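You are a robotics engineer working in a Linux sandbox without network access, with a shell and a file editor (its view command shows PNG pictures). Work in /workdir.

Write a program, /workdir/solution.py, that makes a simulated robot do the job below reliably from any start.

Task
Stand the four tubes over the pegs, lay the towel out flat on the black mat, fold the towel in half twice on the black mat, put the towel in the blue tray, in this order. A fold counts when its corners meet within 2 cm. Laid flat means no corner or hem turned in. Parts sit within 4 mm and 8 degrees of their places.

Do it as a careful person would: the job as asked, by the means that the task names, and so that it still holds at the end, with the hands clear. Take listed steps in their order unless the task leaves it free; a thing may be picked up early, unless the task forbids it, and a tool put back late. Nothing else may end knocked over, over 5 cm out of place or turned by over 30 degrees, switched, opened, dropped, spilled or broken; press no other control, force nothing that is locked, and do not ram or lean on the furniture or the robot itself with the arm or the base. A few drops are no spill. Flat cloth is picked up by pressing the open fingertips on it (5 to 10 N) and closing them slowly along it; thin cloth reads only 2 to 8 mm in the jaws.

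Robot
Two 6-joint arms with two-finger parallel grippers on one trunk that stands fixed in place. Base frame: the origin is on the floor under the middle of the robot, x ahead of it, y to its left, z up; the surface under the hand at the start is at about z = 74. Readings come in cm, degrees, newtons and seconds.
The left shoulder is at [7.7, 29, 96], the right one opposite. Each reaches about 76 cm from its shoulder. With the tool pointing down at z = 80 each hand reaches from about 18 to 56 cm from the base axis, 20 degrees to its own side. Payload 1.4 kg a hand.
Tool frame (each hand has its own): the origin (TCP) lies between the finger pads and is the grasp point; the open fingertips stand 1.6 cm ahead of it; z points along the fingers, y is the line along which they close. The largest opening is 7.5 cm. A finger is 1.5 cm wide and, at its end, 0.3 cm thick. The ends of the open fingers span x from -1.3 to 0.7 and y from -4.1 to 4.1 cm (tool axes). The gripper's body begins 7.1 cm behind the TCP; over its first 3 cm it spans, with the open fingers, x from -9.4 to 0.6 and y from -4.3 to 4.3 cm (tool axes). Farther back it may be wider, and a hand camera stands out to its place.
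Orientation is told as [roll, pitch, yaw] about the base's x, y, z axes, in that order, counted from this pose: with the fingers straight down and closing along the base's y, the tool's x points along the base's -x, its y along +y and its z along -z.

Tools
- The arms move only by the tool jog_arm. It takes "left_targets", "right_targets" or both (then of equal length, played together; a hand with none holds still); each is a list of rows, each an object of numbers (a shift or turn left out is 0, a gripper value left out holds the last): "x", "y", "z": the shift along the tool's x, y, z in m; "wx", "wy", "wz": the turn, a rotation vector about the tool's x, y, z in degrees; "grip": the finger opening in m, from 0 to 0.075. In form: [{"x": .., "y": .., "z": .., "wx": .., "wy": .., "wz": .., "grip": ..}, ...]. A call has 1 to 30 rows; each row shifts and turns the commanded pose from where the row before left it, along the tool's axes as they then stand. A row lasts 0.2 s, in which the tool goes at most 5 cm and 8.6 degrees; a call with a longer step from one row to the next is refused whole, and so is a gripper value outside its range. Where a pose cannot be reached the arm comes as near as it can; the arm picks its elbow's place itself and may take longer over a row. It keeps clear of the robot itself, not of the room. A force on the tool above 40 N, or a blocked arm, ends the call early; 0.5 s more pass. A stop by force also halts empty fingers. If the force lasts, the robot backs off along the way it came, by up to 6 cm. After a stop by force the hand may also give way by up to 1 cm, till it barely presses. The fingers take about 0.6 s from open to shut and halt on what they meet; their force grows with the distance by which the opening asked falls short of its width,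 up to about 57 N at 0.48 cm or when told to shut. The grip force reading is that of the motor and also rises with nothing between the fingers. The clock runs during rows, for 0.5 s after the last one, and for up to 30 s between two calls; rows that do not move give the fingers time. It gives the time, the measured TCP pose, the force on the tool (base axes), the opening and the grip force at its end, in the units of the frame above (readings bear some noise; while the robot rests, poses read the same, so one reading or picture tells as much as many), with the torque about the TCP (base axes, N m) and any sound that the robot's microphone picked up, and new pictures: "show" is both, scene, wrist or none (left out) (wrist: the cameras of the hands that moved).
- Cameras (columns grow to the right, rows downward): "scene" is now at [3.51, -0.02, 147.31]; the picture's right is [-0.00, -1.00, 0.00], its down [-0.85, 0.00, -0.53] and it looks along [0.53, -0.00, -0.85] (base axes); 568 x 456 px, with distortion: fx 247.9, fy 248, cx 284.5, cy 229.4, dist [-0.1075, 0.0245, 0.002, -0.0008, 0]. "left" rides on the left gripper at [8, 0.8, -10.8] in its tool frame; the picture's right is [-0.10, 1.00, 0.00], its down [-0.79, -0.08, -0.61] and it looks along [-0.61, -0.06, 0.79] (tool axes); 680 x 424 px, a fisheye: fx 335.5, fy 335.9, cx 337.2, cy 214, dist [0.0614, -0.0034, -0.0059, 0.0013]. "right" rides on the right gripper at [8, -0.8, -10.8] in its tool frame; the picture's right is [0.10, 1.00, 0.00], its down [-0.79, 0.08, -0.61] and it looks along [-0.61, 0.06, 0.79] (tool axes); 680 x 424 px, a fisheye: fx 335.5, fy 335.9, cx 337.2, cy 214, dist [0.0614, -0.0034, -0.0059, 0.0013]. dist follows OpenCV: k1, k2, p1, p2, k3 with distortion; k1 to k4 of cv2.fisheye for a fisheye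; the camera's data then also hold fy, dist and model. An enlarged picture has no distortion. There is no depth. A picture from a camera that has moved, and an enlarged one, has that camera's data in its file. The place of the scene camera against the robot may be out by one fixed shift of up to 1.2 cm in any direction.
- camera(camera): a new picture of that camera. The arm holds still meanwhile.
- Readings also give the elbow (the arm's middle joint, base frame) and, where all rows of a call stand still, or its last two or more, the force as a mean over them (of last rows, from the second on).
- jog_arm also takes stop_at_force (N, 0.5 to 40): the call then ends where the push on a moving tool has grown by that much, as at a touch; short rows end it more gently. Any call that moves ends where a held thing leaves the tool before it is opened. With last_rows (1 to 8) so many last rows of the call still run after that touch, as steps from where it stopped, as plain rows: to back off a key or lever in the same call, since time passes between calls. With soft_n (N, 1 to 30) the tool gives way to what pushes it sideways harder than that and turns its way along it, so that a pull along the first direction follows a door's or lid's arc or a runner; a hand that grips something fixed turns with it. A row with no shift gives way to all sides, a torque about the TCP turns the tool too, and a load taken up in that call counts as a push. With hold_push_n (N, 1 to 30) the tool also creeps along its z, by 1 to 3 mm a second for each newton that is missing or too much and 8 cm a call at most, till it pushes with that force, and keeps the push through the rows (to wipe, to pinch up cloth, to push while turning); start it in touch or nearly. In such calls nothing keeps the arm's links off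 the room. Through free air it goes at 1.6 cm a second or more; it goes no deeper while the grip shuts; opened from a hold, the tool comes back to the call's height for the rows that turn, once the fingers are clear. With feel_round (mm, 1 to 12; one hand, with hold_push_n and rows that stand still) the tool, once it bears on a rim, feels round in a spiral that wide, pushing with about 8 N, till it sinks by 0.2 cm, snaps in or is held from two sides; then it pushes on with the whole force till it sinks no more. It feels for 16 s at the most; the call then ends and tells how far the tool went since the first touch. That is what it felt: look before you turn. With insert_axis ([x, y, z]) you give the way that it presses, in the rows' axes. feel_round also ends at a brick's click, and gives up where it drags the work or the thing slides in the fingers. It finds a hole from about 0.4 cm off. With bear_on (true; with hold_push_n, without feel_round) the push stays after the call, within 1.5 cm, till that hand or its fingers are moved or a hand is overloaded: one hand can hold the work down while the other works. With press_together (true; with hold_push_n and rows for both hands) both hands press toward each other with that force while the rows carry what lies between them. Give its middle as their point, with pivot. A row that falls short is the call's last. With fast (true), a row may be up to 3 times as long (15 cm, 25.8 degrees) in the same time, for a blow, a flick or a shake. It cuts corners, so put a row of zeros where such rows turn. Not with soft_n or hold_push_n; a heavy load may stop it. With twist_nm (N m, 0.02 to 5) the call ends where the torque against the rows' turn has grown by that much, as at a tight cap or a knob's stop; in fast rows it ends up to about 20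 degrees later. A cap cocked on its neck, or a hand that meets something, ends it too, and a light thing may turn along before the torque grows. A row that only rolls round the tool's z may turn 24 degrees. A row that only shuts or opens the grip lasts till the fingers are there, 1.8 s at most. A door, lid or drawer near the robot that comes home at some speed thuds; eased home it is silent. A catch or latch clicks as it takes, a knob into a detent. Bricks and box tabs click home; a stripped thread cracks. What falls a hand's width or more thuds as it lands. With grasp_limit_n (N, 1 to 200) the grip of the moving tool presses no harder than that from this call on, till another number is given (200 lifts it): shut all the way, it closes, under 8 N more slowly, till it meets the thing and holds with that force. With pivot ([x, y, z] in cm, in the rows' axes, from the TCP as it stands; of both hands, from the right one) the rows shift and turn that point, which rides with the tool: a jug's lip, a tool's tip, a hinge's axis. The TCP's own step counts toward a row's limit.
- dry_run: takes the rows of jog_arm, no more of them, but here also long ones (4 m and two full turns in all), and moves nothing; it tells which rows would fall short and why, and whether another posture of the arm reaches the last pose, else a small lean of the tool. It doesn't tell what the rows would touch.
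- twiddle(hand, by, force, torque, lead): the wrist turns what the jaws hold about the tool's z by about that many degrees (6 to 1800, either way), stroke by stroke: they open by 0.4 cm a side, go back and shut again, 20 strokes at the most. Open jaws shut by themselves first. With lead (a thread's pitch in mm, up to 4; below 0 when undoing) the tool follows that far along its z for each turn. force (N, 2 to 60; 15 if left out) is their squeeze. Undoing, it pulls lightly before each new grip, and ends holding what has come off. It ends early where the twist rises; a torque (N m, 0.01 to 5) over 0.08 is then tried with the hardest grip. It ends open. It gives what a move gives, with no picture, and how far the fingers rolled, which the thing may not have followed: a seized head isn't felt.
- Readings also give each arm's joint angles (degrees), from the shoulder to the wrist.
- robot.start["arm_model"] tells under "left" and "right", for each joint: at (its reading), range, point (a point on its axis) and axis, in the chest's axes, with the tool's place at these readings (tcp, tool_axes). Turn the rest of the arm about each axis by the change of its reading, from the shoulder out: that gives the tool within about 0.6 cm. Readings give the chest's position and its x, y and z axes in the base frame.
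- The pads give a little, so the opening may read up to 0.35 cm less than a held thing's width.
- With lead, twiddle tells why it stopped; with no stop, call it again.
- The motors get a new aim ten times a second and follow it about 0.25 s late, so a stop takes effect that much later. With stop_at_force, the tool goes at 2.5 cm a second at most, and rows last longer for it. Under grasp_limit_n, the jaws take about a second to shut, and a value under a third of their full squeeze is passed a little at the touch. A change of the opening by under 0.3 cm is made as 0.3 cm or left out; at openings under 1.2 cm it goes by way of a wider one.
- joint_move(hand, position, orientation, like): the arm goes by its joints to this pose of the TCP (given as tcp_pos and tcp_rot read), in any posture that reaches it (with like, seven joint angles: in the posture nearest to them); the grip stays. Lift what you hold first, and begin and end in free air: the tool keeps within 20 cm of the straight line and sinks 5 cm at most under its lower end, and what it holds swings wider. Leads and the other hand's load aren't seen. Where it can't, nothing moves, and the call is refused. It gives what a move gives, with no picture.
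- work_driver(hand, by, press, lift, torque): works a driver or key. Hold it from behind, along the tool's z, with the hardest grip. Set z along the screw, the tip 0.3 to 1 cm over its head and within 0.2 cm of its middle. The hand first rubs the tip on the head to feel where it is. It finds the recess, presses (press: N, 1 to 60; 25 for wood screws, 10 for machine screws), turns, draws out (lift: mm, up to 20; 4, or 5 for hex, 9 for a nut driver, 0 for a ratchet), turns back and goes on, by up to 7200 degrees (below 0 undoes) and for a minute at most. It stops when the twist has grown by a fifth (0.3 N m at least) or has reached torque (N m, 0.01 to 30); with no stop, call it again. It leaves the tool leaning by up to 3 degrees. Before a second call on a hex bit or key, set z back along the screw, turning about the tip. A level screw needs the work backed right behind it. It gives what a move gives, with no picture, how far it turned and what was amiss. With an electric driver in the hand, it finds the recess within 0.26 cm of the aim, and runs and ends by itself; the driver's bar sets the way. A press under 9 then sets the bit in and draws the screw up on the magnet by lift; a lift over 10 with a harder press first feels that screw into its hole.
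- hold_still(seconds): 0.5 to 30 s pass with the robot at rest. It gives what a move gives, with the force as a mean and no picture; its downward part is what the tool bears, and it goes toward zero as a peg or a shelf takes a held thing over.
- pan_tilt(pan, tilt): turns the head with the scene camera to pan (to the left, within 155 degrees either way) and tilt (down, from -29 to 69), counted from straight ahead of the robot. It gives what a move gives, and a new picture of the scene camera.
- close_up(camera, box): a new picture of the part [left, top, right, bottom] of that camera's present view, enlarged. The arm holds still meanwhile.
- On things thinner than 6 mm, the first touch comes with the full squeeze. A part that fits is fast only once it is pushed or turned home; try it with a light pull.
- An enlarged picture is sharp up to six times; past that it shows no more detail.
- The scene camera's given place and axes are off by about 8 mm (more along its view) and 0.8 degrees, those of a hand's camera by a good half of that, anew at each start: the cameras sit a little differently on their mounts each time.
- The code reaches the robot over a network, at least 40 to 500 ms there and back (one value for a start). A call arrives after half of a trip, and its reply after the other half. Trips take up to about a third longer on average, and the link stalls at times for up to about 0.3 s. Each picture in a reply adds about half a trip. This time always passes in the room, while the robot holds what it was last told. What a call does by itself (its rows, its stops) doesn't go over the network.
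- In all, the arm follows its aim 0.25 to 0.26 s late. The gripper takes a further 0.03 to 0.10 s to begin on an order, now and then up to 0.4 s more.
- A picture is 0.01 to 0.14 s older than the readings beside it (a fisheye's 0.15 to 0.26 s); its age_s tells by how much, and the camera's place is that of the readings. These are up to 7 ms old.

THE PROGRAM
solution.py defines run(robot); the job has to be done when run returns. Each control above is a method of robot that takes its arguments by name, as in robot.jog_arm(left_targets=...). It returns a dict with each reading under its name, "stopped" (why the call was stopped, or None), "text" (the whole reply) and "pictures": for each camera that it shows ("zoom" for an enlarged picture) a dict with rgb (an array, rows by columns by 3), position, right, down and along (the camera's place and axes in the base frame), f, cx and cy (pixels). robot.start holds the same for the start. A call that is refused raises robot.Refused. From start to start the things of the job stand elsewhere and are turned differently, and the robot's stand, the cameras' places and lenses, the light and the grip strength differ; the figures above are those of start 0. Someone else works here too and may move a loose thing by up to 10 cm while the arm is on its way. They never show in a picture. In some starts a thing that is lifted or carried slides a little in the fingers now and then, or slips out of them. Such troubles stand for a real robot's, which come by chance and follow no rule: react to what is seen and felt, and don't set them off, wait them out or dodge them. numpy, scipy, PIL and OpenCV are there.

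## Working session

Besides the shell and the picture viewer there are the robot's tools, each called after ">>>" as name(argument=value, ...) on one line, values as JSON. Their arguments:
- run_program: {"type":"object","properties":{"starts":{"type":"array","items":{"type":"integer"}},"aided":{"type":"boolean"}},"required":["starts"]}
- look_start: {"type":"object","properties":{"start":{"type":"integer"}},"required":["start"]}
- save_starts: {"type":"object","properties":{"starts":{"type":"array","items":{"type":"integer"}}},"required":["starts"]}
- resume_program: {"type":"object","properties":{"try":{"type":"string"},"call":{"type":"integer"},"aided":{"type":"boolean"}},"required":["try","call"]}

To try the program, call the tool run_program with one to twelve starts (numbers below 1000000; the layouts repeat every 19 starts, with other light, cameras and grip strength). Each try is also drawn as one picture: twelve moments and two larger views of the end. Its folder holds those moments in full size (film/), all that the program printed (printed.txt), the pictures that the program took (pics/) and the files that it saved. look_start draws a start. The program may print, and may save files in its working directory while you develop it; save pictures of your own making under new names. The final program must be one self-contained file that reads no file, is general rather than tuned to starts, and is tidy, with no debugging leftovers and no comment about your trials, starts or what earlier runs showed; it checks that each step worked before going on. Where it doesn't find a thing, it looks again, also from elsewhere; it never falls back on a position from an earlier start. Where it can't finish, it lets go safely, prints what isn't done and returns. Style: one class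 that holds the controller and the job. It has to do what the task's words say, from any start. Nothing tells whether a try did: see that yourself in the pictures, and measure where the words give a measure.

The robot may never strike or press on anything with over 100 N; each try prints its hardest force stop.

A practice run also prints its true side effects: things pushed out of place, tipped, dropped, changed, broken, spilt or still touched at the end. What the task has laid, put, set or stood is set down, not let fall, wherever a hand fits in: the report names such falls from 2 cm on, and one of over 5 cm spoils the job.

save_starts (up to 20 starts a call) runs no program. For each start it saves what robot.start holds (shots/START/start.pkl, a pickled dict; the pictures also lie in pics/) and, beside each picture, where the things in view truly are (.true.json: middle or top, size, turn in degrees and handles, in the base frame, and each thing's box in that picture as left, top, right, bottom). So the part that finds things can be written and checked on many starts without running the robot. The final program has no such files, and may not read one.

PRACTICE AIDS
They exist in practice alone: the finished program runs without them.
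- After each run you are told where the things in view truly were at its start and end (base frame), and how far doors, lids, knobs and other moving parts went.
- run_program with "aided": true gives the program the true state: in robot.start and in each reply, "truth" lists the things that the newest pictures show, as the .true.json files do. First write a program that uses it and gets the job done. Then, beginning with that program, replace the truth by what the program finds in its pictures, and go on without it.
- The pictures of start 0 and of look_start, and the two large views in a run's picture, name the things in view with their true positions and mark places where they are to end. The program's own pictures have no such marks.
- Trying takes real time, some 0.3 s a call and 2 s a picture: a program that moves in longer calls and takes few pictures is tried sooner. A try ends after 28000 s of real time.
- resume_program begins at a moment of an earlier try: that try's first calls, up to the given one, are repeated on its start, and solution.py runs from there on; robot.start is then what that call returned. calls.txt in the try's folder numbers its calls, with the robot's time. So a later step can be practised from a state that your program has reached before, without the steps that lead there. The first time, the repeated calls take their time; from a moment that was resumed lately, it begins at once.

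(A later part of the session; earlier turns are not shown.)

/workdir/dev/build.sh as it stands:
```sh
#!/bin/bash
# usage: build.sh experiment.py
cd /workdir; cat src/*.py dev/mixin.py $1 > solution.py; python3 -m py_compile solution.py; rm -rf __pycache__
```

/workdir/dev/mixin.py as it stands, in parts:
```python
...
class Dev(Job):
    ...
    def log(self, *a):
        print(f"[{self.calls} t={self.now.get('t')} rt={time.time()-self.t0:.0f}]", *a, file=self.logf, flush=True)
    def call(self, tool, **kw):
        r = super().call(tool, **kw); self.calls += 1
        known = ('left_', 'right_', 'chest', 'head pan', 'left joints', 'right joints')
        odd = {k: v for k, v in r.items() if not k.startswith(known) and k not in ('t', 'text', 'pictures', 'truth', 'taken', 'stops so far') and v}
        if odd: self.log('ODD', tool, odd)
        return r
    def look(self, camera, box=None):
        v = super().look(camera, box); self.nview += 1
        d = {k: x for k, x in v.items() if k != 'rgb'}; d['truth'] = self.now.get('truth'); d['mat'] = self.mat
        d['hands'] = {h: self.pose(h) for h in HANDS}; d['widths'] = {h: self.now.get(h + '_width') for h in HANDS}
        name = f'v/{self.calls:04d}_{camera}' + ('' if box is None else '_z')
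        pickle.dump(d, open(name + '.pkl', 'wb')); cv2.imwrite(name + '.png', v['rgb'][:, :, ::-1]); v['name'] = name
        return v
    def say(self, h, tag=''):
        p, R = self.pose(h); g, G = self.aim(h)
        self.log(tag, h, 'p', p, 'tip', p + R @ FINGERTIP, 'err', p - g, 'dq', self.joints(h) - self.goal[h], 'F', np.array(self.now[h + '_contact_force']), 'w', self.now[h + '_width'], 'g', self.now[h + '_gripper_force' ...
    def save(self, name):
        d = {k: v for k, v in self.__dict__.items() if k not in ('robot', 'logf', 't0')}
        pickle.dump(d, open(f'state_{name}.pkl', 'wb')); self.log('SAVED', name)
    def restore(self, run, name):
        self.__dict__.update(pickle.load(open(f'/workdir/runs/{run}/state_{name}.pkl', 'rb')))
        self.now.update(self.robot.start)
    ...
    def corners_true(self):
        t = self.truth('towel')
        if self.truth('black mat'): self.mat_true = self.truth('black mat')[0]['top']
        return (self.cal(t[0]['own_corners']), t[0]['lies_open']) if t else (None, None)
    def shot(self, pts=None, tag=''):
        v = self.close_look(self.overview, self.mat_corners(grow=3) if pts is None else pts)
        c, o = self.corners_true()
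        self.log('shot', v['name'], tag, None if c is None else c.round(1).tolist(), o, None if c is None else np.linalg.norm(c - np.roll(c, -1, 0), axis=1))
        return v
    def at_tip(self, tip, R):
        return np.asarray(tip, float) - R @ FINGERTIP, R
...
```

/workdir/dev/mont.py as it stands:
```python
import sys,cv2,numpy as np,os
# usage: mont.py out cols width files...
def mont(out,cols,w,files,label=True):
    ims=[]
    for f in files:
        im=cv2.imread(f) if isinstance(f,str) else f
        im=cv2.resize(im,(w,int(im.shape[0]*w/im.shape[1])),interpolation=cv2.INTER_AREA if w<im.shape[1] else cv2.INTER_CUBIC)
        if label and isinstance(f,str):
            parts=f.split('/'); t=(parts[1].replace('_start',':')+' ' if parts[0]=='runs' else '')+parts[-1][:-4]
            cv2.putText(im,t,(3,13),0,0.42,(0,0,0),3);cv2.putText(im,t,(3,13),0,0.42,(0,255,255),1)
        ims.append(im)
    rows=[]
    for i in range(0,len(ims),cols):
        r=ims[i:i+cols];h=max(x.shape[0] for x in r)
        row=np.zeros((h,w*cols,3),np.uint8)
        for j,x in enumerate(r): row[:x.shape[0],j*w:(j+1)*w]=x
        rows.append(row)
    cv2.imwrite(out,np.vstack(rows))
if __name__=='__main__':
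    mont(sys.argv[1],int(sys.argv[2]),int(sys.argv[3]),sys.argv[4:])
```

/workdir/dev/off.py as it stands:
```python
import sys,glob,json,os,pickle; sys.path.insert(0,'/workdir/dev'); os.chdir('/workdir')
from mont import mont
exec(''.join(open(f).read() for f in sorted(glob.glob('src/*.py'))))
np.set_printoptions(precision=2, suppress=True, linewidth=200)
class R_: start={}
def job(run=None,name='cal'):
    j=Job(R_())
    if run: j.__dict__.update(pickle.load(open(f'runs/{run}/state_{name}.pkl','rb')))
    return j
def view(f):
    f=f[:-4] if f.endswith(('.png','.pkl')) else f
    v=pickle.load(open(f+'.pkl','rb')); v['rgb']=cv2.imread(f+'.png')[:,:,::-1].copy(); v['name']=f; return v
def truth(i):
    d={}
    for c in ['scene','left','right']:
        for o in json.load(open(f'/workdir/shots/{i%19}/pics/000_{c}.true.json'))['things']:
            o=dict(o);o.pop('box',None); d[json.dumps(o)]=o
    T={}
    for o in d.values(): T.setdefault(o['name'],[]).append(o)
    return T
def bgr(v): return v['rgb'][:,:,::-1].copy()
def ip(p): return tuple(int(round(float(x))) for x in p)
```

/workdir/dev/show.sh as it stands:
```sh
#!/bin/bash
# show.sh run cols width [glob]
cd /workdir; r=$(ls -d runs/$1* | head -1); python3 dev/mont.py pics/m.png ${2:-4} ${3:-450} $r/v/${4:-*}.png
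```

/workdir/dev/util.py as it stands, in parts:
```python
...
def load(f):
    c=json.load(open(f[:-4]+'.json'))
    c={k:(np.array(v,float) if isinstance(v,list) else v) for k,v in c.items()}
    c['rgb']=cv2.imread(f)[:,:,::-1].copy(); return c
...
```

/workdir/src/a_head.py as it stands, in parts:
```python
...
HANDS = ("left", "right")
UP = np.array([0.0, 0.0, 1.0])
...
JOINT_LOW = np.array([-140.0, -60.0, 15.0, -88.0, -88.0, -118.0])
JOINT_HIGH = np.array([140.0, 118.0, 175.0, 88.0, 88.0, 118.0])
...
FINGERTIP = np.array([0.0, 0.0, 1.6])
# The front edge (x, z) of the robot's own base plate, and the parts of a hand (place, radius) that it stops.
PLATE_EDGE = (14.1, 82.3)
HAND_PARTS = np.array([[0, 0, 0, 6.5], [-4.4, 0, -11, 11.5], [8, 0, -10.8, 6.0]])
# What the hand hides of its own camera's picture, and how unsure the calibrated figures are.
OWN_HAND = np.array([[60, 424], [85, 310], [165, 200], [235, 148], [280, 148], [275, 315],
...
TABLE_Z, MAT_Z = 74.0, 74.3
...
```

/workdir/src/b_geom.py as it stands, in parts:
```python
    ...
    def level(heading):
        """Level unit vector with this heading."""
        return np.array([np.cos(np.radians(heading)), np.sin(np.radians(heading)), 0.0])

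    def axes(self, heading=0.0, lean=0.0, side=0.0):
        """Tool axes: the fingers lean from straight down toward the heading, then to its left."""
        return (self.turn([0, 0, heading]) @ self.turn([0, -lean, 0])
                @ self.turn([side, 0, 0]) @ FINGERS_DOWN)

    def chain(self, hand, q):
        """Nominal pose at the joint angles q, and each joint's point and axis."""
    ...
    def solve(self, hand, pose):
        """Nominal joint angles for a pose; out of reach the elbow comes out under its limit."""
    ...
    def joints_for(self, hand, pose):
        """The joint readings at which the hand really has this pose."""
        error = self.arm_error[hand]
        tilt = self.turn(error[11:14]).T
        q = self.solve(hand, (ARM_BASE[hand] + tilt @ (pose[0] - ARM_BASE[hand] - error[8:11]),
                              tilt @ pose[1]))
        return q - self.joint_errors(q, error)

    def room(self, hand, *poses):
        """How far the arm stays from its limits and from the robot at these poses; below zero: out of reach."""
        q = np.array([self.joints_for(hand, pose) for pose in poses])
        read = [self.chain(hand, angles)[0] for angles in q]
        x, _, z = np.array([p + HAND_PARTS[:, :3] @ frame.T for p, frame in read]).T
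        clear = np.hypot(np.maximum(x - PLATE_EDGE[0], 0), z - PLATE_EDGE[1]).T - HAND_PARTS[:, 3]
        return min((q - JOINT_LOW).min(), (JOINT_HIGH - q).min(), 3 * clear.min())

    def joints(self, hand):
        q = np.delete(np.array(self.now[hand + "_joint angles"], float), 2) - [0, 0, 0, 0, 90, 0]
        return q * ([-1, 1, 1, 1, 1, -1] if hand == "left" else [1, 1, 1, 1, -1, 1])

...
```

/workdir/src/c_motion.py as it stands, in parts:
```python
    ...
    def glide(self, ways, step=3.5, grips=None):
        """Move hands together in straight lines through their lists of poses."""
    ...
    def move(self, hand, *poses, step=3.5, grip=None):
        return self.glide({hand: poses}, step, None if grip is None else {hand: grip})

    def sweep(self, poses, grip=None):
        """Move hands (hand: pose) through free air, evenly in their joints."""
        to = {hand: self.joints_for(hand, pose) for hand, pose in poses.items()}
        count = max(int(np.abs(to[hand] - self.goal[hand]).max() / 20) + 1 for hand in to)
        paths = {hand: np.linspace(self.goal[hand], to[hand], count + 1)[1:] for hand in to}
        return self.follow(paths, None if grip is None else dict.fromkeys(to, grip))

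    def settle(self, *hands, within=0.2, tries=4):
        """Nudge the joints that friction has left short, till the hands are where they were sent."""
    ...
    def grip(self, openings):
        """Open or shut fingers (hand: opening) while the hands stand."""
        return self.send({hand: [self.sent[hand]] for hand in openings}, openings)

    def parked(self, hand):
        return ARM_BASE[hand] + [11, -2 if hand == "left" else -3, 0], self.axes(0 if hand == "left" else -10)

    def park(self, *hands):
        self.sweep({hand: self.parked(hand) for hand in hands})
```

View /workdir/pics/m.png

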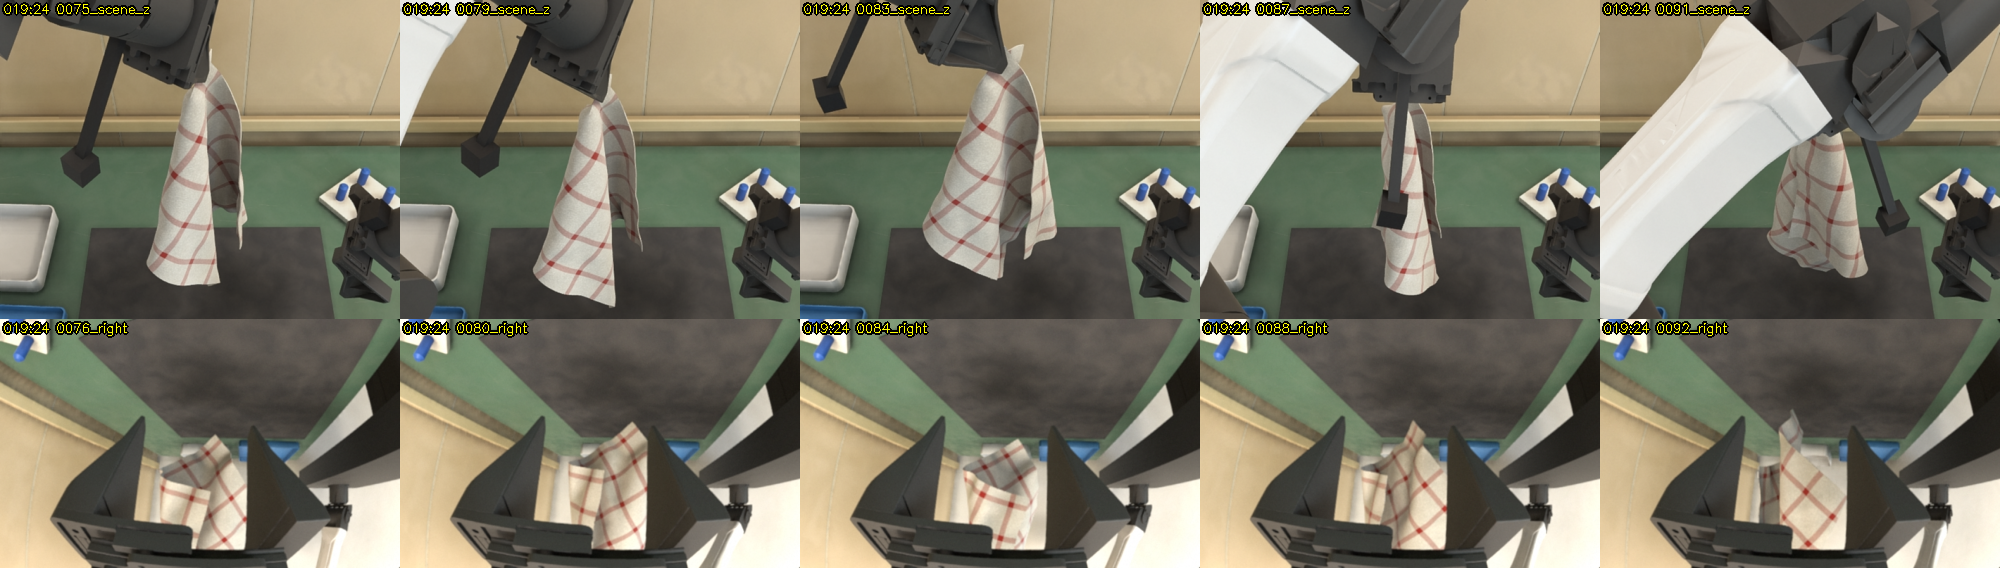

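```bash
cd /workdir; cat > dev/e11.py <<'E'
def box(p,r=7): return np.array(p)+np.array([[r,r,0],[-r,-r,0],[r,-r,0],[-r,r,0]])
def run(robot):
    j=Dev(robot); j.restore('018_start24','hang1'); h='right'
    t=np.array([43,0,MAT_Z+43.]); B=t+np.array([[6,20,4],[6,-20,4],[-6,-20,-42],[-6,20,-42]])
    j.move('left',j.at_tip(t,j.axes(-50,55))); j.call('hold_still',seconds=1.5); j.shot(B); c,_=j.corners_true()
    R=j.axes(85,65); g=c[2]+[0,2.5,1.5]
    j.sweep({h:j.at_tip(g-10*j.level(85),R)},grip=5); j.log(j.room(h,j.at_tip(g,R)))
    j.move(h,j.at_tip(g,R),step=2.5); j.settle(h); j.look(h); j.shot(B); j.grip({h:0}); j.say(h,'shut'); j.look(h)
    m=np.array([j.mat[0],j.mat[1],MAT_Z])
    def both(x,z,w,hd,ln): return {h:j.at_tip([x,m[1]+s*w/2,MAT_Z+z],j.axes(-s*hd,ln)) for h,s in zip(HANDS,(1,-1))}
    for w in (22,25,27):
        P=both(40,34,w,75,55); j.log([j.room(h,P[h]) for h in HANDS])
        j.glide({h:[P[h]] for h in HANDS},step=2.5); j.call('hold_still',seconds=1); j.shot(B); j.say('left'); j.say('right')
    j.save('spread')
    W=[both(27,33,25,80,55),both(27,26,25,80,55),both(36,14,25,75,45),both(54,2.5,25,65,40)]
    j.log([[round(j.room(h,P[h])) for h in HANDS] for P in W])
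    j.glide({h:[P[h] for P in W] for h in HANDS},step=3); j.shot(); j.save('down')
    j.grip({h:3 for h in HANDS}); W=[both(56,3,32,65,40),both(54,12,36,65,40)]; j.glide({h:[P[h] for P in W] for h in HANDS},step=3); j.park(*HANDS); j.shot(); j.save('flat')
E
dev/build.sh dev/e11.py
```

```text
(no output)
```

>>> resume_program(try="018_start24", call=71, aided=true)

```text
start 24: the program ran to its end; ended at 149 s after 24 calls; force stops 0; side effects: none; picture: runs/020_start24/film.png
truly, at the start (base frame, cm): peg drainer middle [61.4, -31.0, 76.5], turned 39.0 degrees; rinsed tube middle [26.8, -35.4, 77.3], turned -153.0 degrees; rinsed tube middle [48.8, -40.6, 77.3], turned -3.0 degrees; rinsed tube middle [33.9, -38.5, 77.3], turned -41.0 degrees; rinsed tube middle [30.0, -28.8, 77.3], turned 94.0 degrees; towel middle [50.3, 35.4, 75.9], its own corners [[46.2, 41.1, 77.2], [44.5, 27.0, 74.5], [57.9, 26.2, 74.5], [58.1, 43.3, 74.8]], 31% lying open; black mat top [38.0, -1.5, 74.3], turned -90.0 degrees; tray top [30.3, 32.6, 74.4], turned -93.0 degrees; blue tray middle [30.3, 32.6, 75.1], turned -93.0 degrees; low tub middle [50.7, 35.3, 76.0], turned -92.0 degrees
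truly, at the end (base frame, cm): peg drainer middle [61.4, -31.0, 76.5], turned 39.0 degrees; rinsed tube middle [26.8, -35.4, 77.3], turned -153.0 degrees; rinsed tube middle [48.8, -40.6, 77.3], turned -3.0 degrees; rinsed tube middle [33.9, -38.5, 77.3], turned -41.0 degrees; rinsed tube middle [30.0, -28.8, 77.3], turned 94.0 degrees; towel middle [38.4, 10.9, 75.6], its own corners [[31.7, 11.2, 77.2], [34.9, 9.7, 74.4], [28.4, 0.9, 74.6], [56.9, 10.1, 74.6]], 43% lying open; black mat top [38.0, -1.5, 74.3], turned -90.0 degrees; tray top [30.3, 32.6, 74.4], turned -93.0 degrees; blue tray middle [30.3, 32.6, 75.1], turned -93.0 degrees; low tub middle [50.7, 35.3, 76.0], turned -92.0 degrees
```

```bash
cd /workdir; cat runs/020*/log.txt | cut -c1-220; dev/show.sh 020 5 400
```

```text
[74 t=112.8 rt=8] shot v/0074_scene_z  [[45.4, 3.0, 93.8], [41.3, 0.1, 80.5], [39.8, -5.2, 90.7], [45.0, -1.4, 118.2]] 0.14 [14.23 11.59 28.23 24.8 ]
[75 t=117.8 rt=15] 32.97638598213588
[78 t=119.9 rt=22] shot v/0078_scene_z  [[45.5, 3.0, 93.9], [41.6, 0.1, 80.6], [39.7, -1.3, 90.8], [45.0, -1.3, 118.3]] 0.13 [14.17 10.47 28.01 24.78]
[79 t=121.9 rt=24] shut right p [39.61 -4.09 92.79] tip [39.74 -2.64 92.11] err [-0.07  0.05 -0.09] dq [ 0.06  0.05  0.26 -0.44  0.08  0.24] F [-7.9 -3.9 -0.4] w 0.0 g 40.4
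[80 t=121.9 rt=25] [np.float64(37.98467403828998), np.float64(28.793303182068158)]
[83 t=127.1 rt=34] shot v/0083_scene_z  [[43.9, 12.2, 85.0], [38.8, 7.2, 74.4], [34.9, 7.6, 81.7], [41.3, 8.3, 109.3]] 0.14 [12.78  8.29 28.34 24.74]
[83 t=127.1 rt=34]  left p [ 39.53  11.78 109.13] tip [ 39.87  10.53 108.2 ] err [-0.13  0.22 -0.08] dq [ 0.12 -0.24  0.15  0.48  0.42  0.06] F [ 5.6 -1.9  3.9] w 0.24 g 55.0
[83 t=127.1 rt=34]  right p [ 39.56 -12.97 108.9 ] tip [ 39.88 -11.71 107.97] err [-0.1  -0.   -0.32] dq [ 0.07  0.43 -0.08  0.69 -0.05 -0.41] F [-7.5  1.5 -6. ] w 0.0 g 40.2
[83 t=127.1 rt=34] [np.float64(35.21962166376066), np.float64(25.7403242099505)]
[86 t=130.4 rt=40] shot v/0086_scene_z  [[43.7, 13.7, 84.9], [38.4, 8.0, 74.4], [34.9, 10.0, 81.7], [41.2, 9.8, 109.3]] 0.15 [13.07  8.34 28.31 24.83]
[86 t=130.4 rt=40]  left p [ 39.47  13.31 109.13] tip [ 39.81  12.05 108.2 ] err [-0.19  0.25 -0.09] dq [ 0.16 -0.3   0.19  0.62  0.38  0.26] F [-0.2 -1.6 -3.6] w 0.24 g 54.4
[86 t=130.4 rt=40]  right p [ 39.85 -14.61 108.94] tip [ 40.19 -13.35 108.01] err [ 0.19 -0.14 -0.28] dq [-0.1   0.44 -0.09  0.14 -0.34 -0.67] F [-7.7  2.5 -5.6] w 0.0 g 40.9
[86 t=130.4 rt=40] [np.float64(33.22518922718871), np.float64(23.562122866506968)]
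[89 t=134.0 rt=50] shot v/0089_scene_z  [[43.8, 14.3, 85.0], [38.0, 8.8, 74.4], [34.9, 10.5, 81.8], [41.1, 10.8, 109.4]] 0.15 [13.28  8.2  28.31 24.78]
[89 t=134.0 rt=50]  left p [ 39.43  14.2  109.19] tip [ 39.77  12.94 108.26] err [-0.23  0.13 -0.02] dq [-0.01 -0.24 -0.01  0.73  0.38  0.22] F [ 0.1 -1.1 -2.2] w 0.24 g 54.4
[89 t=134.0 rt=50]  right p [ 39.78 -15.54 108.83] tip [ 40.11 -14.29 107.9 ] err [ 0.12 -0.07 -0.39] dq [ 0.05  0.48  0.05  0.16 -0.41 -0.56] F [-6.1  2.2 -4.6] w 0.0 g 40.1
[89 t=134.0 rt=50] SAVED spread
[89 t=134.0 rt=50] [[33, 22], [30, 33], [41, 41], [56, 56]]
[91 t=139.7 rt=68] shot v/0091_scene_z  [[31.8, 11.9, 77.2], [35.1, 10.5, 74.4], [28.6, 1.6, 74.6], [55.4, 9.4, 77.4]] 0.42 [ 4.51 10.94 27.97 23.67]
[91 t=139.7 rt=68] SAVED down
[95 t=148.1 rt=76] shot v/0095_scene_z  [[31.8, 11.9, 77.2], [35.1, 10.5, 74.4], [28.6, 1.6, 74.6], [57.0, 11.1, 74.6]] 0.43 [ 4.51 10.94 29.95 25.36]
[95 t=148.1 rt=76] SAVED flat
```

View /workdir/pics/m.png

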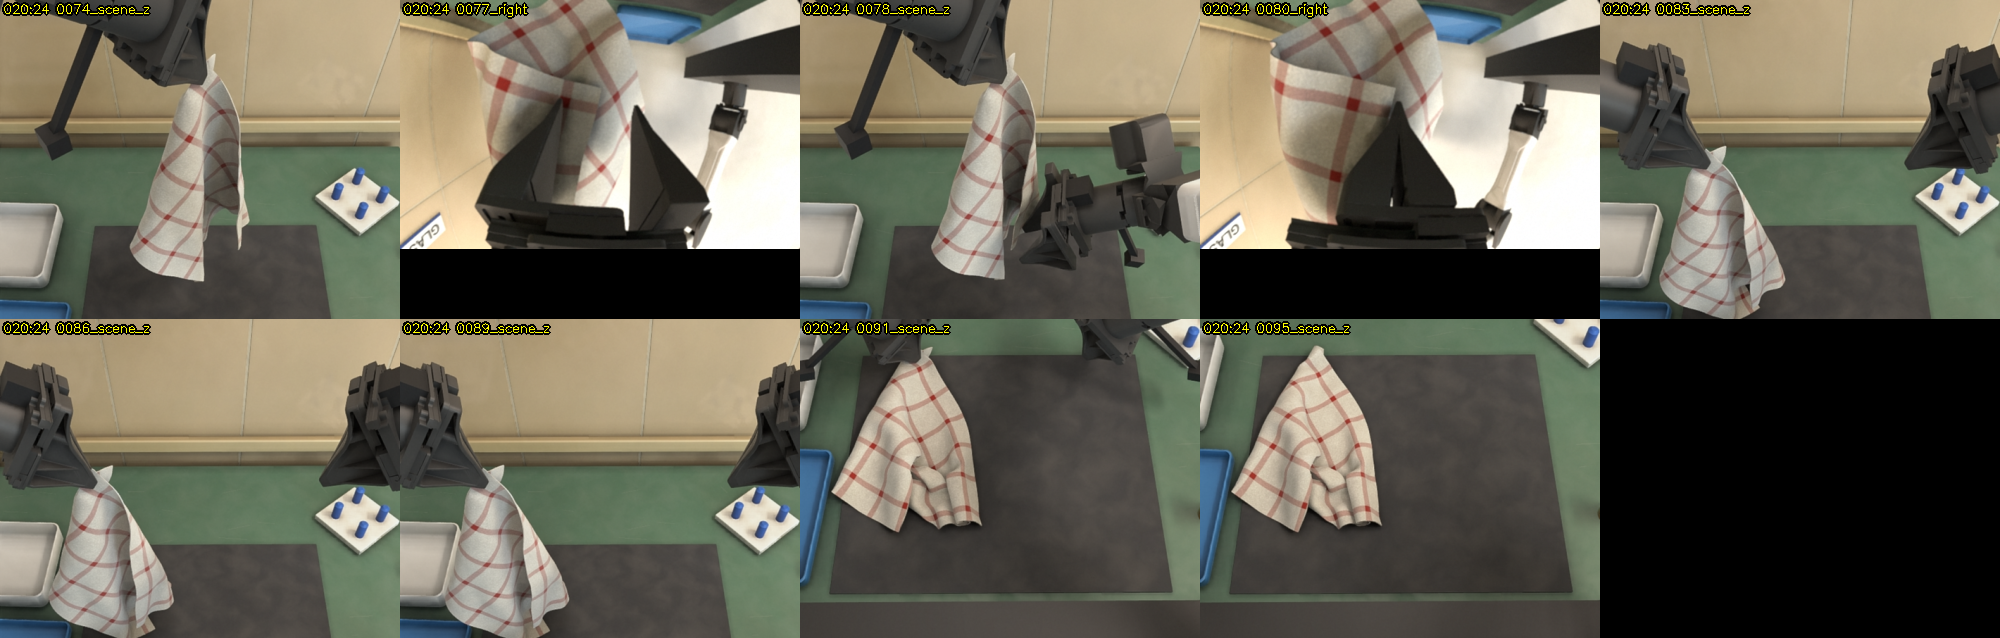

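```bash
cd /workdir; cat > dev/e12.py <<'E'
def box(p,r=7): return np.array(p)+np.array([[r,r,0],[-r,-r,0],[r,-r,0],[-r,r,0]])
def run(robot):
    j=Dev(robot); j.restore('018_start25','hang1'); h='left'
    m=np.array([j.mat[0]-3,j.mat[1],MAT_Z]); R=j.axes(-50,30); B=m+np.array([[18,20,14],[18,-20,14],[-16,-20,0],[-16,20,0]])
    j.move(h,j.at_tip(m+24*UP,R)); j.call('hold_still',seconds=1); j.shot(B)
    for z in (17,13,9,5):
        j.move(h,j.at_tip(m+z*UP,R),step=2); j.shot(B)
    j.grip({h:4}); j.move(h,j.at_tip(m+16*UP,R)); j.park(h); j.shot(); j.save('heap')
E
dev/build.sh dev/e12.py
```

```text
(no output)
```

>>> resume_program(try="018_start25", call=72, aided=true)

```text
start 25: the program ran to its end; ended at 113 s after 16 calls; force stops 0; side effects: none; picture: runs/021_start25/film.png
truly, at the start (base frame, cm): peg drainer middle [62.3, -33.4, 76.5], turned 22.0 degrees; rinsed tube middle [40.8, -29.6, 77.3], turned 3.0 degrees; rinsed tube middle [49.6, -30.5, 77.3], turned 83.0 degrees; rinsed tube middle [30.8, -29.5, 77.3], turned -57.0 degrees; rinsed tube middle [38.0, -39.5, 77.3], turned 110.0 degrees; towel middle [61.9, 34.8, 75.9], its own corners [[56.7, 39.5, 77.2], [58.1, 25.3, 74.5], [71.3, 27.4, 74.5], [67.9, 44.1, 74.8]], 31% lying open; black mat top [48.0, -1.5, 74.3], turned -90.0 degrees; tray top [40.2, 32.9, 74.4], turned -90.0 degrees; blue tray middle [40.2, 32.9, 75.1], turned -90.0 degrees
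truly, at the end (base frame, cm): peg drainer middle [62.3, -33.4, 76.5], turned 22.0 degrees; rinsed tube middle [40.8, -29.6, 77.3], turned 3.0 degrees; rinsed tube middle [49.6, -30.5, 77.3], turned 83.0 degrees; rinsed tube middle [30.8, -29.5, 77.3], turned -57.0 degrees; rinsed tube middle [38.0, -39.5, 77.3], turned 110.0 degrees; towel middle [45.4, -1.1, 76.8], its own corners [[42.2, -1.5, 74.9], [44.2, 3.1, 74.5], [44.8, -0.9, 74.4], [48.0, -6.2, 74.4]], 17% lying open; black mat top [48.0, -1.5, 74.3], turned -90.0 degrees; tray top [40.2, 32.9, 74.4], turned -90.0 degrees; blue tray middle [40.2, 32.9, 75.1], turned -90.0 degrees
```

```bash
cd /workdir; cat runs/021*/log.txt | cut -c1-220; dev/show.sh 021 3 600
```

```text
[75 t=99.5 rt=10] shot v/0075_scene_z  [[41.3, -0.9, 77.8], [44.6, 4.3, 80.0], [44.7, -1.3, 78.1], [47.1, -5.4, 78.6]] 0.14 [6.49 5.92 4.78 7.38]
[77 t=101.3 rt=15] shot v/0077_scene_z  [[42.1, -1.9, 75.3], [44.5, 2.9, 74.4], [44.6, -1.0, 74.4], [48.0, -6.3, 75.0]] 0.13 [5.4  3.91 6.33 7.37]
[79 t=102.9 rt=20] shot v/0079_scene_z  [[42.3, -1.7, 74.9], [44.5, 2.9, 74.6], [44.8, -1.1, 74.4], [48.1, -6.4, 74.6]] 0.17 [5.07 4.02 6.25 7.47]
[81 t=104.3 rt=24] shot v/0081_scene_z  [[42.3, -1.7, 74.9], [44.5, 2.9, 74.5], [44.8, -1.1, 74.4], [48.1, -6.4, 74.4]] 0.17 [5.07 4.02 6.24 7.48]
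[83 t=105.8 rt=28] shot v/0083_scene_z  [[42.3, -1.7, 74.8], [44.4, 2.9, 74.5], [44.8, -1.1, 74.4], [48.1, -6.4, 74.4]] 0.17 [5.02 4.03 6.24 7.48]
[86 t=111.7 rt=37] ODD jog_arm {'left hand out of reach, approached as far as the arm can': "row 10 (row 10: the arm would meet the robot's body; short by 0.6 cm and 1.0 degrees)"}
[88 t=112.5 rt=39] shot v/0088_scene_z  [[42.3, -1.7, 74.9], [44.4, 2.9, 74.5], [44.9, -1.1, 74.4], [48.1, -6.4, 74.4]] 0.17 [5.03 4.05 6.19 7.48]
[88 t=112.5 rt=39] SAVED heap
```

View /workdir/pics/m.png

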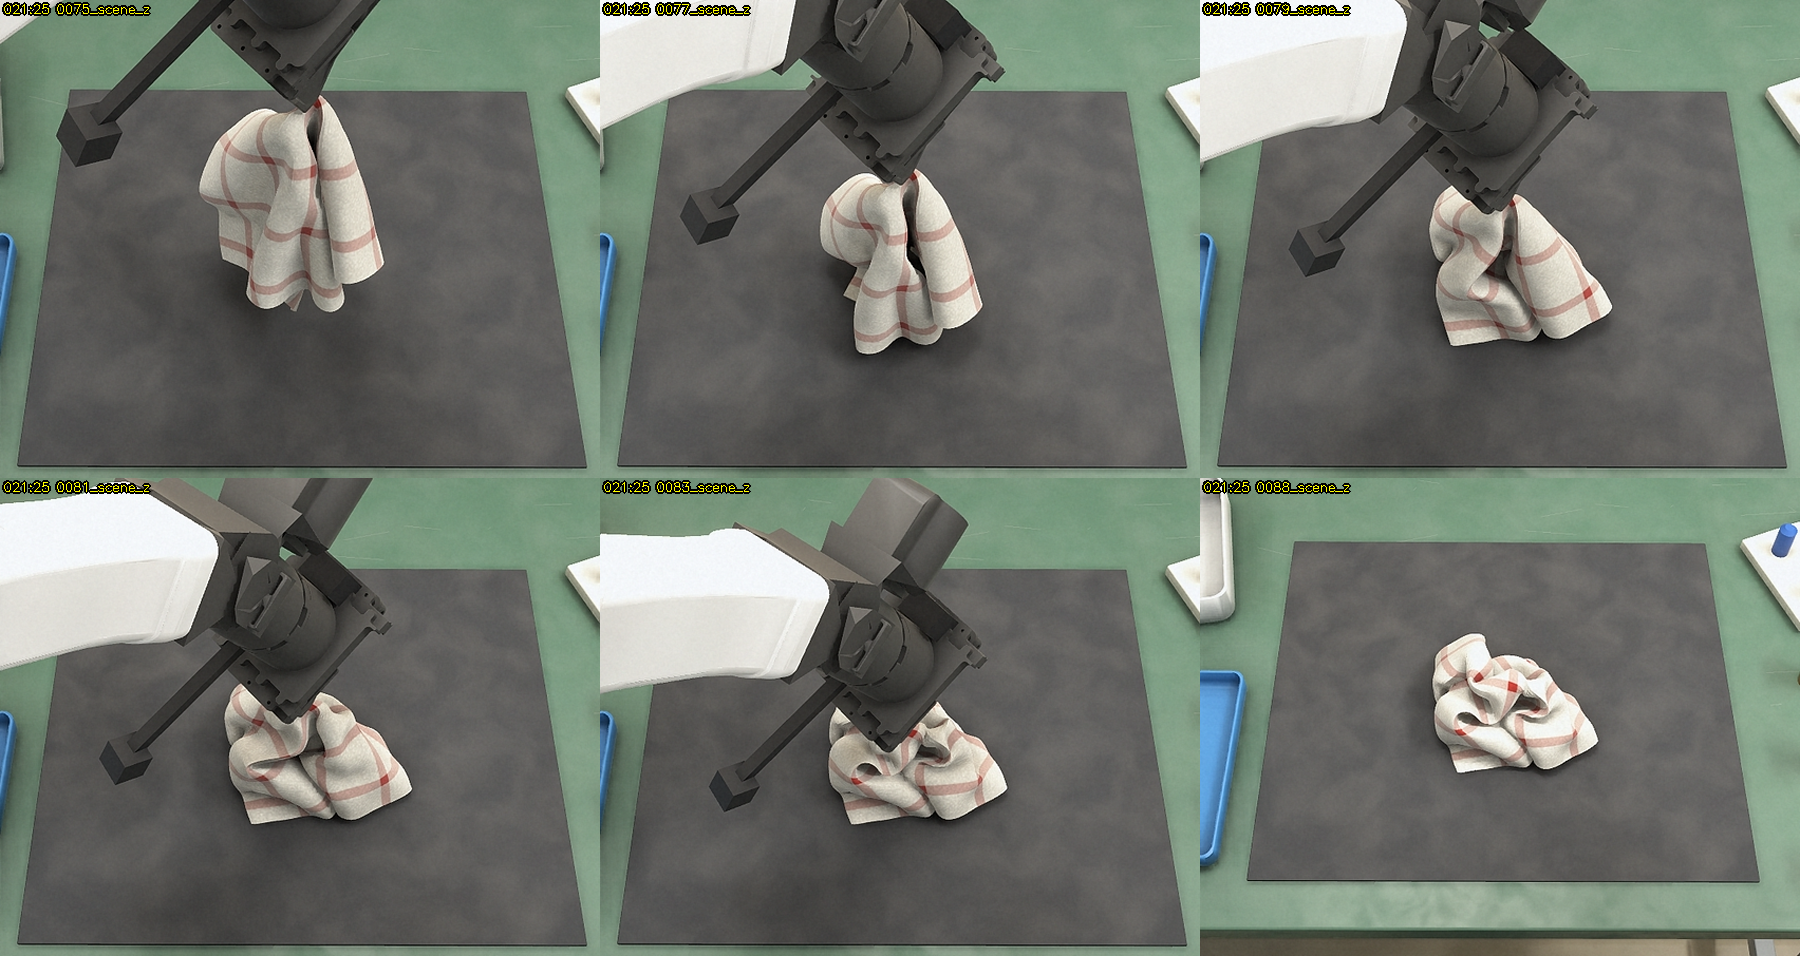

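```bash
cd /workdir; cat > dev/t4.py <<'E'
from off import *
import re,collections
j=job(); D=pickle.load(open('runs/014_start1/dry.pkl','rb'))
D=[(P,r) for P,r in D if 'body' not in r and ('other arm' in r or 'every row' in r)]
print([r for P,r in D if 'other' in r][:3])
Y=np.array(['other arm' in r for P,r in D])
F={h:(np.array([P[h][0] for P,r in D]),np.array([P[h][1] for P,r in D])) for h in HANDS}
J={h:np.array([j.chain(h,j.solve(h,P[h]))[1][2:5] for P,r in D]) for h in HANDS}
for S in ([[0,0,0,4],[-4.4,0,-8,8],[8,0,-10.8,4],[-4.4,0,-17,6.5]],[[0,0,0,3],[-4.4,0,-8,7],[8,0,-10.8,3.5],[-4.4,0,-17,6]],[[0,0,0,3],[-4.4,0,-8,6],[8,0,-10.8,3],[-4.4,0,-17,5]]):
    S=np.array(S); r=np.r_[S[:,3],S[3,3]]
    P={h:np.concatenate([F[h][0][:,None]+np.einsum('nij,kj->nki',F[h][1],S[:,:3]),J[h][:,1:2]],1) for h in HANDS}
    d=(np.linalg.norm(P['left'][:,:,None]-P['right'][:,None],axis=-1)-r[:,None]-r[None]).reshape(len(Y),-1); s=d.min(1)
    for a,b in zip([-20,-6,-4,-2,-1,0,1,2,4,6],[-6,-4,-2,-1,0,1,2,4,6,30]):
        m=(s>=a)&(s<b); print(f'[{a},{b}) {Y[m].sum()}/{m.sum()}',end='  ')
    print()
for i in np.nonzero(Y&(s>3))[0][:8]: print(round(s[i],1),D[i][0]['left'][0],D[i][0]['right'][0],re.findall(r'short by ([\d.]+)',D[i][1]))
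E
cd dev; python3 t4.py
```

```text
['left hand would fall short: row 1 (row 1: the arm would meet the other arm; short by 0.6 cm and 1.0 degrees; another posture of the arm reaches the last pose)', 'left hand would fall short: row 1 (row 1: the arm would meet the other arm; short by 2.5 cm and 4.0 degrees; another posture of the arm reaches the last pose)\nright hand would fall short: row 1 (row 1: the arm would meet the other arm; short by 1.3 cm and 2.0 degrees; another posture of the arm reaches the last pose)', 'left hand would fall short: row 1 (row 1: the arm would meet the other arm; short by 9.7 cm and 13.0 degrees; another posture of the arm reaches the last pose)\nright hand would fall short: row 1 (row 1: the arm would meet the other arm; short by 5.8 cm and 7.0 degrees; another posture of the arm reaches the last pose)']
[-20,-6) 141/215  [-6,-4) 29/80  [-4,-2) 15/75  [-2,-1) 2/35  [-1,0) 2/34  [0,1) 1/34  [1,2) 0/26  [2,4) 1/57  [4,6) 0/52  [6,30) 0/84  
[-20,-6) 102/136  [-6,-4) 48/89  [-4,-2) 26/81  [-2,-1) 8/36  [-1,0) 2/36  [0,1) 3/32  [1,2) 1/37  [2,4) 0/57  [4,6) 1/55  [6,30) 0/133  
[-20,-6) 58/68  [-6,-4) 46/70  [-4,-2) 48/97  [-2,-1) 13/40  [-1,0) 12/43  [0,1) 7/38  [1,2) 2/34  [2,4) 4/67  [4,6) 0/58  [6,30) 1/177  
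3.5 [ 42.19  -9.05 101.32] [ 64.66 -14.24 101.32] ['0.6']
6.3 [60.53 14.23 96.95] [39.38  6.66 96.95] ['2.5', '1.4']
```

```bash
cd /workdir; python3 - <<'E'
s=open('src/a_head.py').read()
a=s.index("# The front edge (x, z)"); b=s.index("# What the hand hides")
s=s[:a]+'''# Balls (place in the tool's axes, radius) that hold a hand, and the rounded edge (x, z, radius) of the robot's plate.
HAND_PARTS = np.array([[0, 0, 0, 3.5], [-4.4, 0, -9, 7.7], [8, 0, -10.8, 3.5], [-4.4, 0, -17, 6.5]])
PLATE_EDGE = (14.1, 82.3, 3.5)
'''+s[b:]
open('src/a_head.py','w').write(s)
s=open('src/b_geom.py').read()
old=s[s.index("    def room("):s.index("    def joints(self, hand)")]
new='''    def balls(self, hand, q):
        """Balls (x, y, z, radius) that hold the hand and the forearm at the joint angles q."""
        (p, frame), points, _ = self.chain(hand, q)
        forearm = np.linspace(points[3], points[2], 4)
        return np.r_[np.c_[p + HAND_PARTS[:, :3] @ frame.T, HAND_PARTS[:, 3]], np.c_[forearm, np.full(4, 6.0)]]

    def room(self, hand, *poses):
        """How far the arm stays from its limits and from the robot at these poses; below zero: out of reach."""
        q = np.array([self.joints_for(hand, pose) for pose in poses])
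        x, _, z, radius = np.concatenate([self.balls(hand, angles)[:4] for angles in q]).T
        clear = np.hypot(np.maximum(x - PLATE_EDGE[0], 0), z - PLATE_EDGE[1]) - PLATE_EDGE[2] - radius
        return min((q - JOINT_LOW).min(), (JOINT_HIGH - q).min(), 3 * clear.min())

    def apart(self, poses):
        """The gap between the arms at these poses (hand: pose); a hand without one stays where it is."""
        a, b = (self.balls(hand, self.joints_for(hand, poses[hand]) if hand in poses else self.goal[hand])
                for hand in HANDS)
        return (np.linalg.norm(a[:, None, :3] - b[:, :3], axis=-1) - a[:, None, 3] - b[:, 3]).min()

'''
s=s.replace(old,new)
open('src/b_geom.py','w').write(s)
E
cat > dev/t5.py <<'E'
from off import *
j=job()
for h in HANDS: print(j.solve(h,j.parked(h)), j.room(h,j.parked(h)))
for x in (17,19,21):
  for z in (96,99):
    P=(np.array([x,28.,z]),j.axes(0,0)); print(x,z,j.solve('left',P),j.room('left',P))
# reach table for two hand work: tip at (x, 13, z)
for z in (2,15,30):
  for x in (24,27,30,40,52,58,64):
    out=[]
    for hd in (0,-45,-90):
        ok=[ln for ln in range(-30,81,10) if min(j.room('left',(np.array([x,y,74.3+z])-j.axes(hd,ln)@FINGERTIP,j.axes(hd,ln))) for y in (6,19))>4]
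        out.append(f'{hd}:{ok[0]}..{ok[-1]}' if ok else f'{hd}:-')
    print(z,x,out)
E
cd dev; python3 t5.py
```

```text
[ -7.4  -26.29 129.23  77.06   0.    -7.4 ] 10.9423525547856
[-13.79 -25.67 128.89  76.77   0.    -3.79] 11.227466234243792
17 96 [ -7.4  -26.29 129.23  77.06   0.    -7.4 ] 10.9423525547856
17 99 [ -7.4  -25.78 122.12  83.66   0.    -7.4 ] 4.338849719644301
19 96 [ -6.56 -21.57 126.51  75.05   0.    -6.56] 12.946167183181203
19 99 [ -6.56 -21.3  119.53  81.78   0.    -6.56] 6.22319492947139
21 96 [ -5.89 -16.94 123.48  73.46   0.    -5.89] 14.543854477484928
21 99 [ -5.89 -16.87 116.61  80.25   0.    -5.89] 7.747204858955527
2 24 ['0:-30..-10', '-45:-30..-10', '-90:-']
2 27 ['0:-30..-10', '-45:-30..0', '-90:-30..60']
2 30 ['0:-30..0', '-45:-20..10', '-90:-30..60']
2 40 ['0:-10..60', '-45:-10..60', '-90:-20..70']
2 52 ['0:10..70', '-45:10..80', '-90:10..70']
2 58 ['0:20..80', '-45:20..80', '-90:40..60']
2 64 ['0:40..80', '-45:40..80', '-90:-']
15 24 ['0:-30..50', '-45:-10..40', '-90:-20..60']
15 27 ['0:-20..50', '-45:-10..50', '-90:-20..60']
15 30 ['0:-20..50', '-45:-10..50', '-90:-20..60']
15 40 ['0:0..80', '-45:0..80', '-90:0..70']
15 52 ['0:20..80', '-45:20..80', '-90:30..70']
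15 58 ['0:30..80', '-45:30..80', '-90:-']
15 64 ['0:40..80', '-45:40..80', '-90:-']
30 24 ['0:20..80', '-45:20..50', '-90:-']
30 27 ['0:20..80', '-45:20..60', '-90:-']
30 30 ['0:20..80', '-45:20..70', '-90:-']
30 40 ['0:30..80', '-45:20..80', '-90:-']
30 52 ['0:40..80', '-45:40..80', '-90:-']
30 58 ['0:50..80', '-45:50..80', '-90:-']
30 64 ['0:60..80', '-45:60..80', '-90:-']
```

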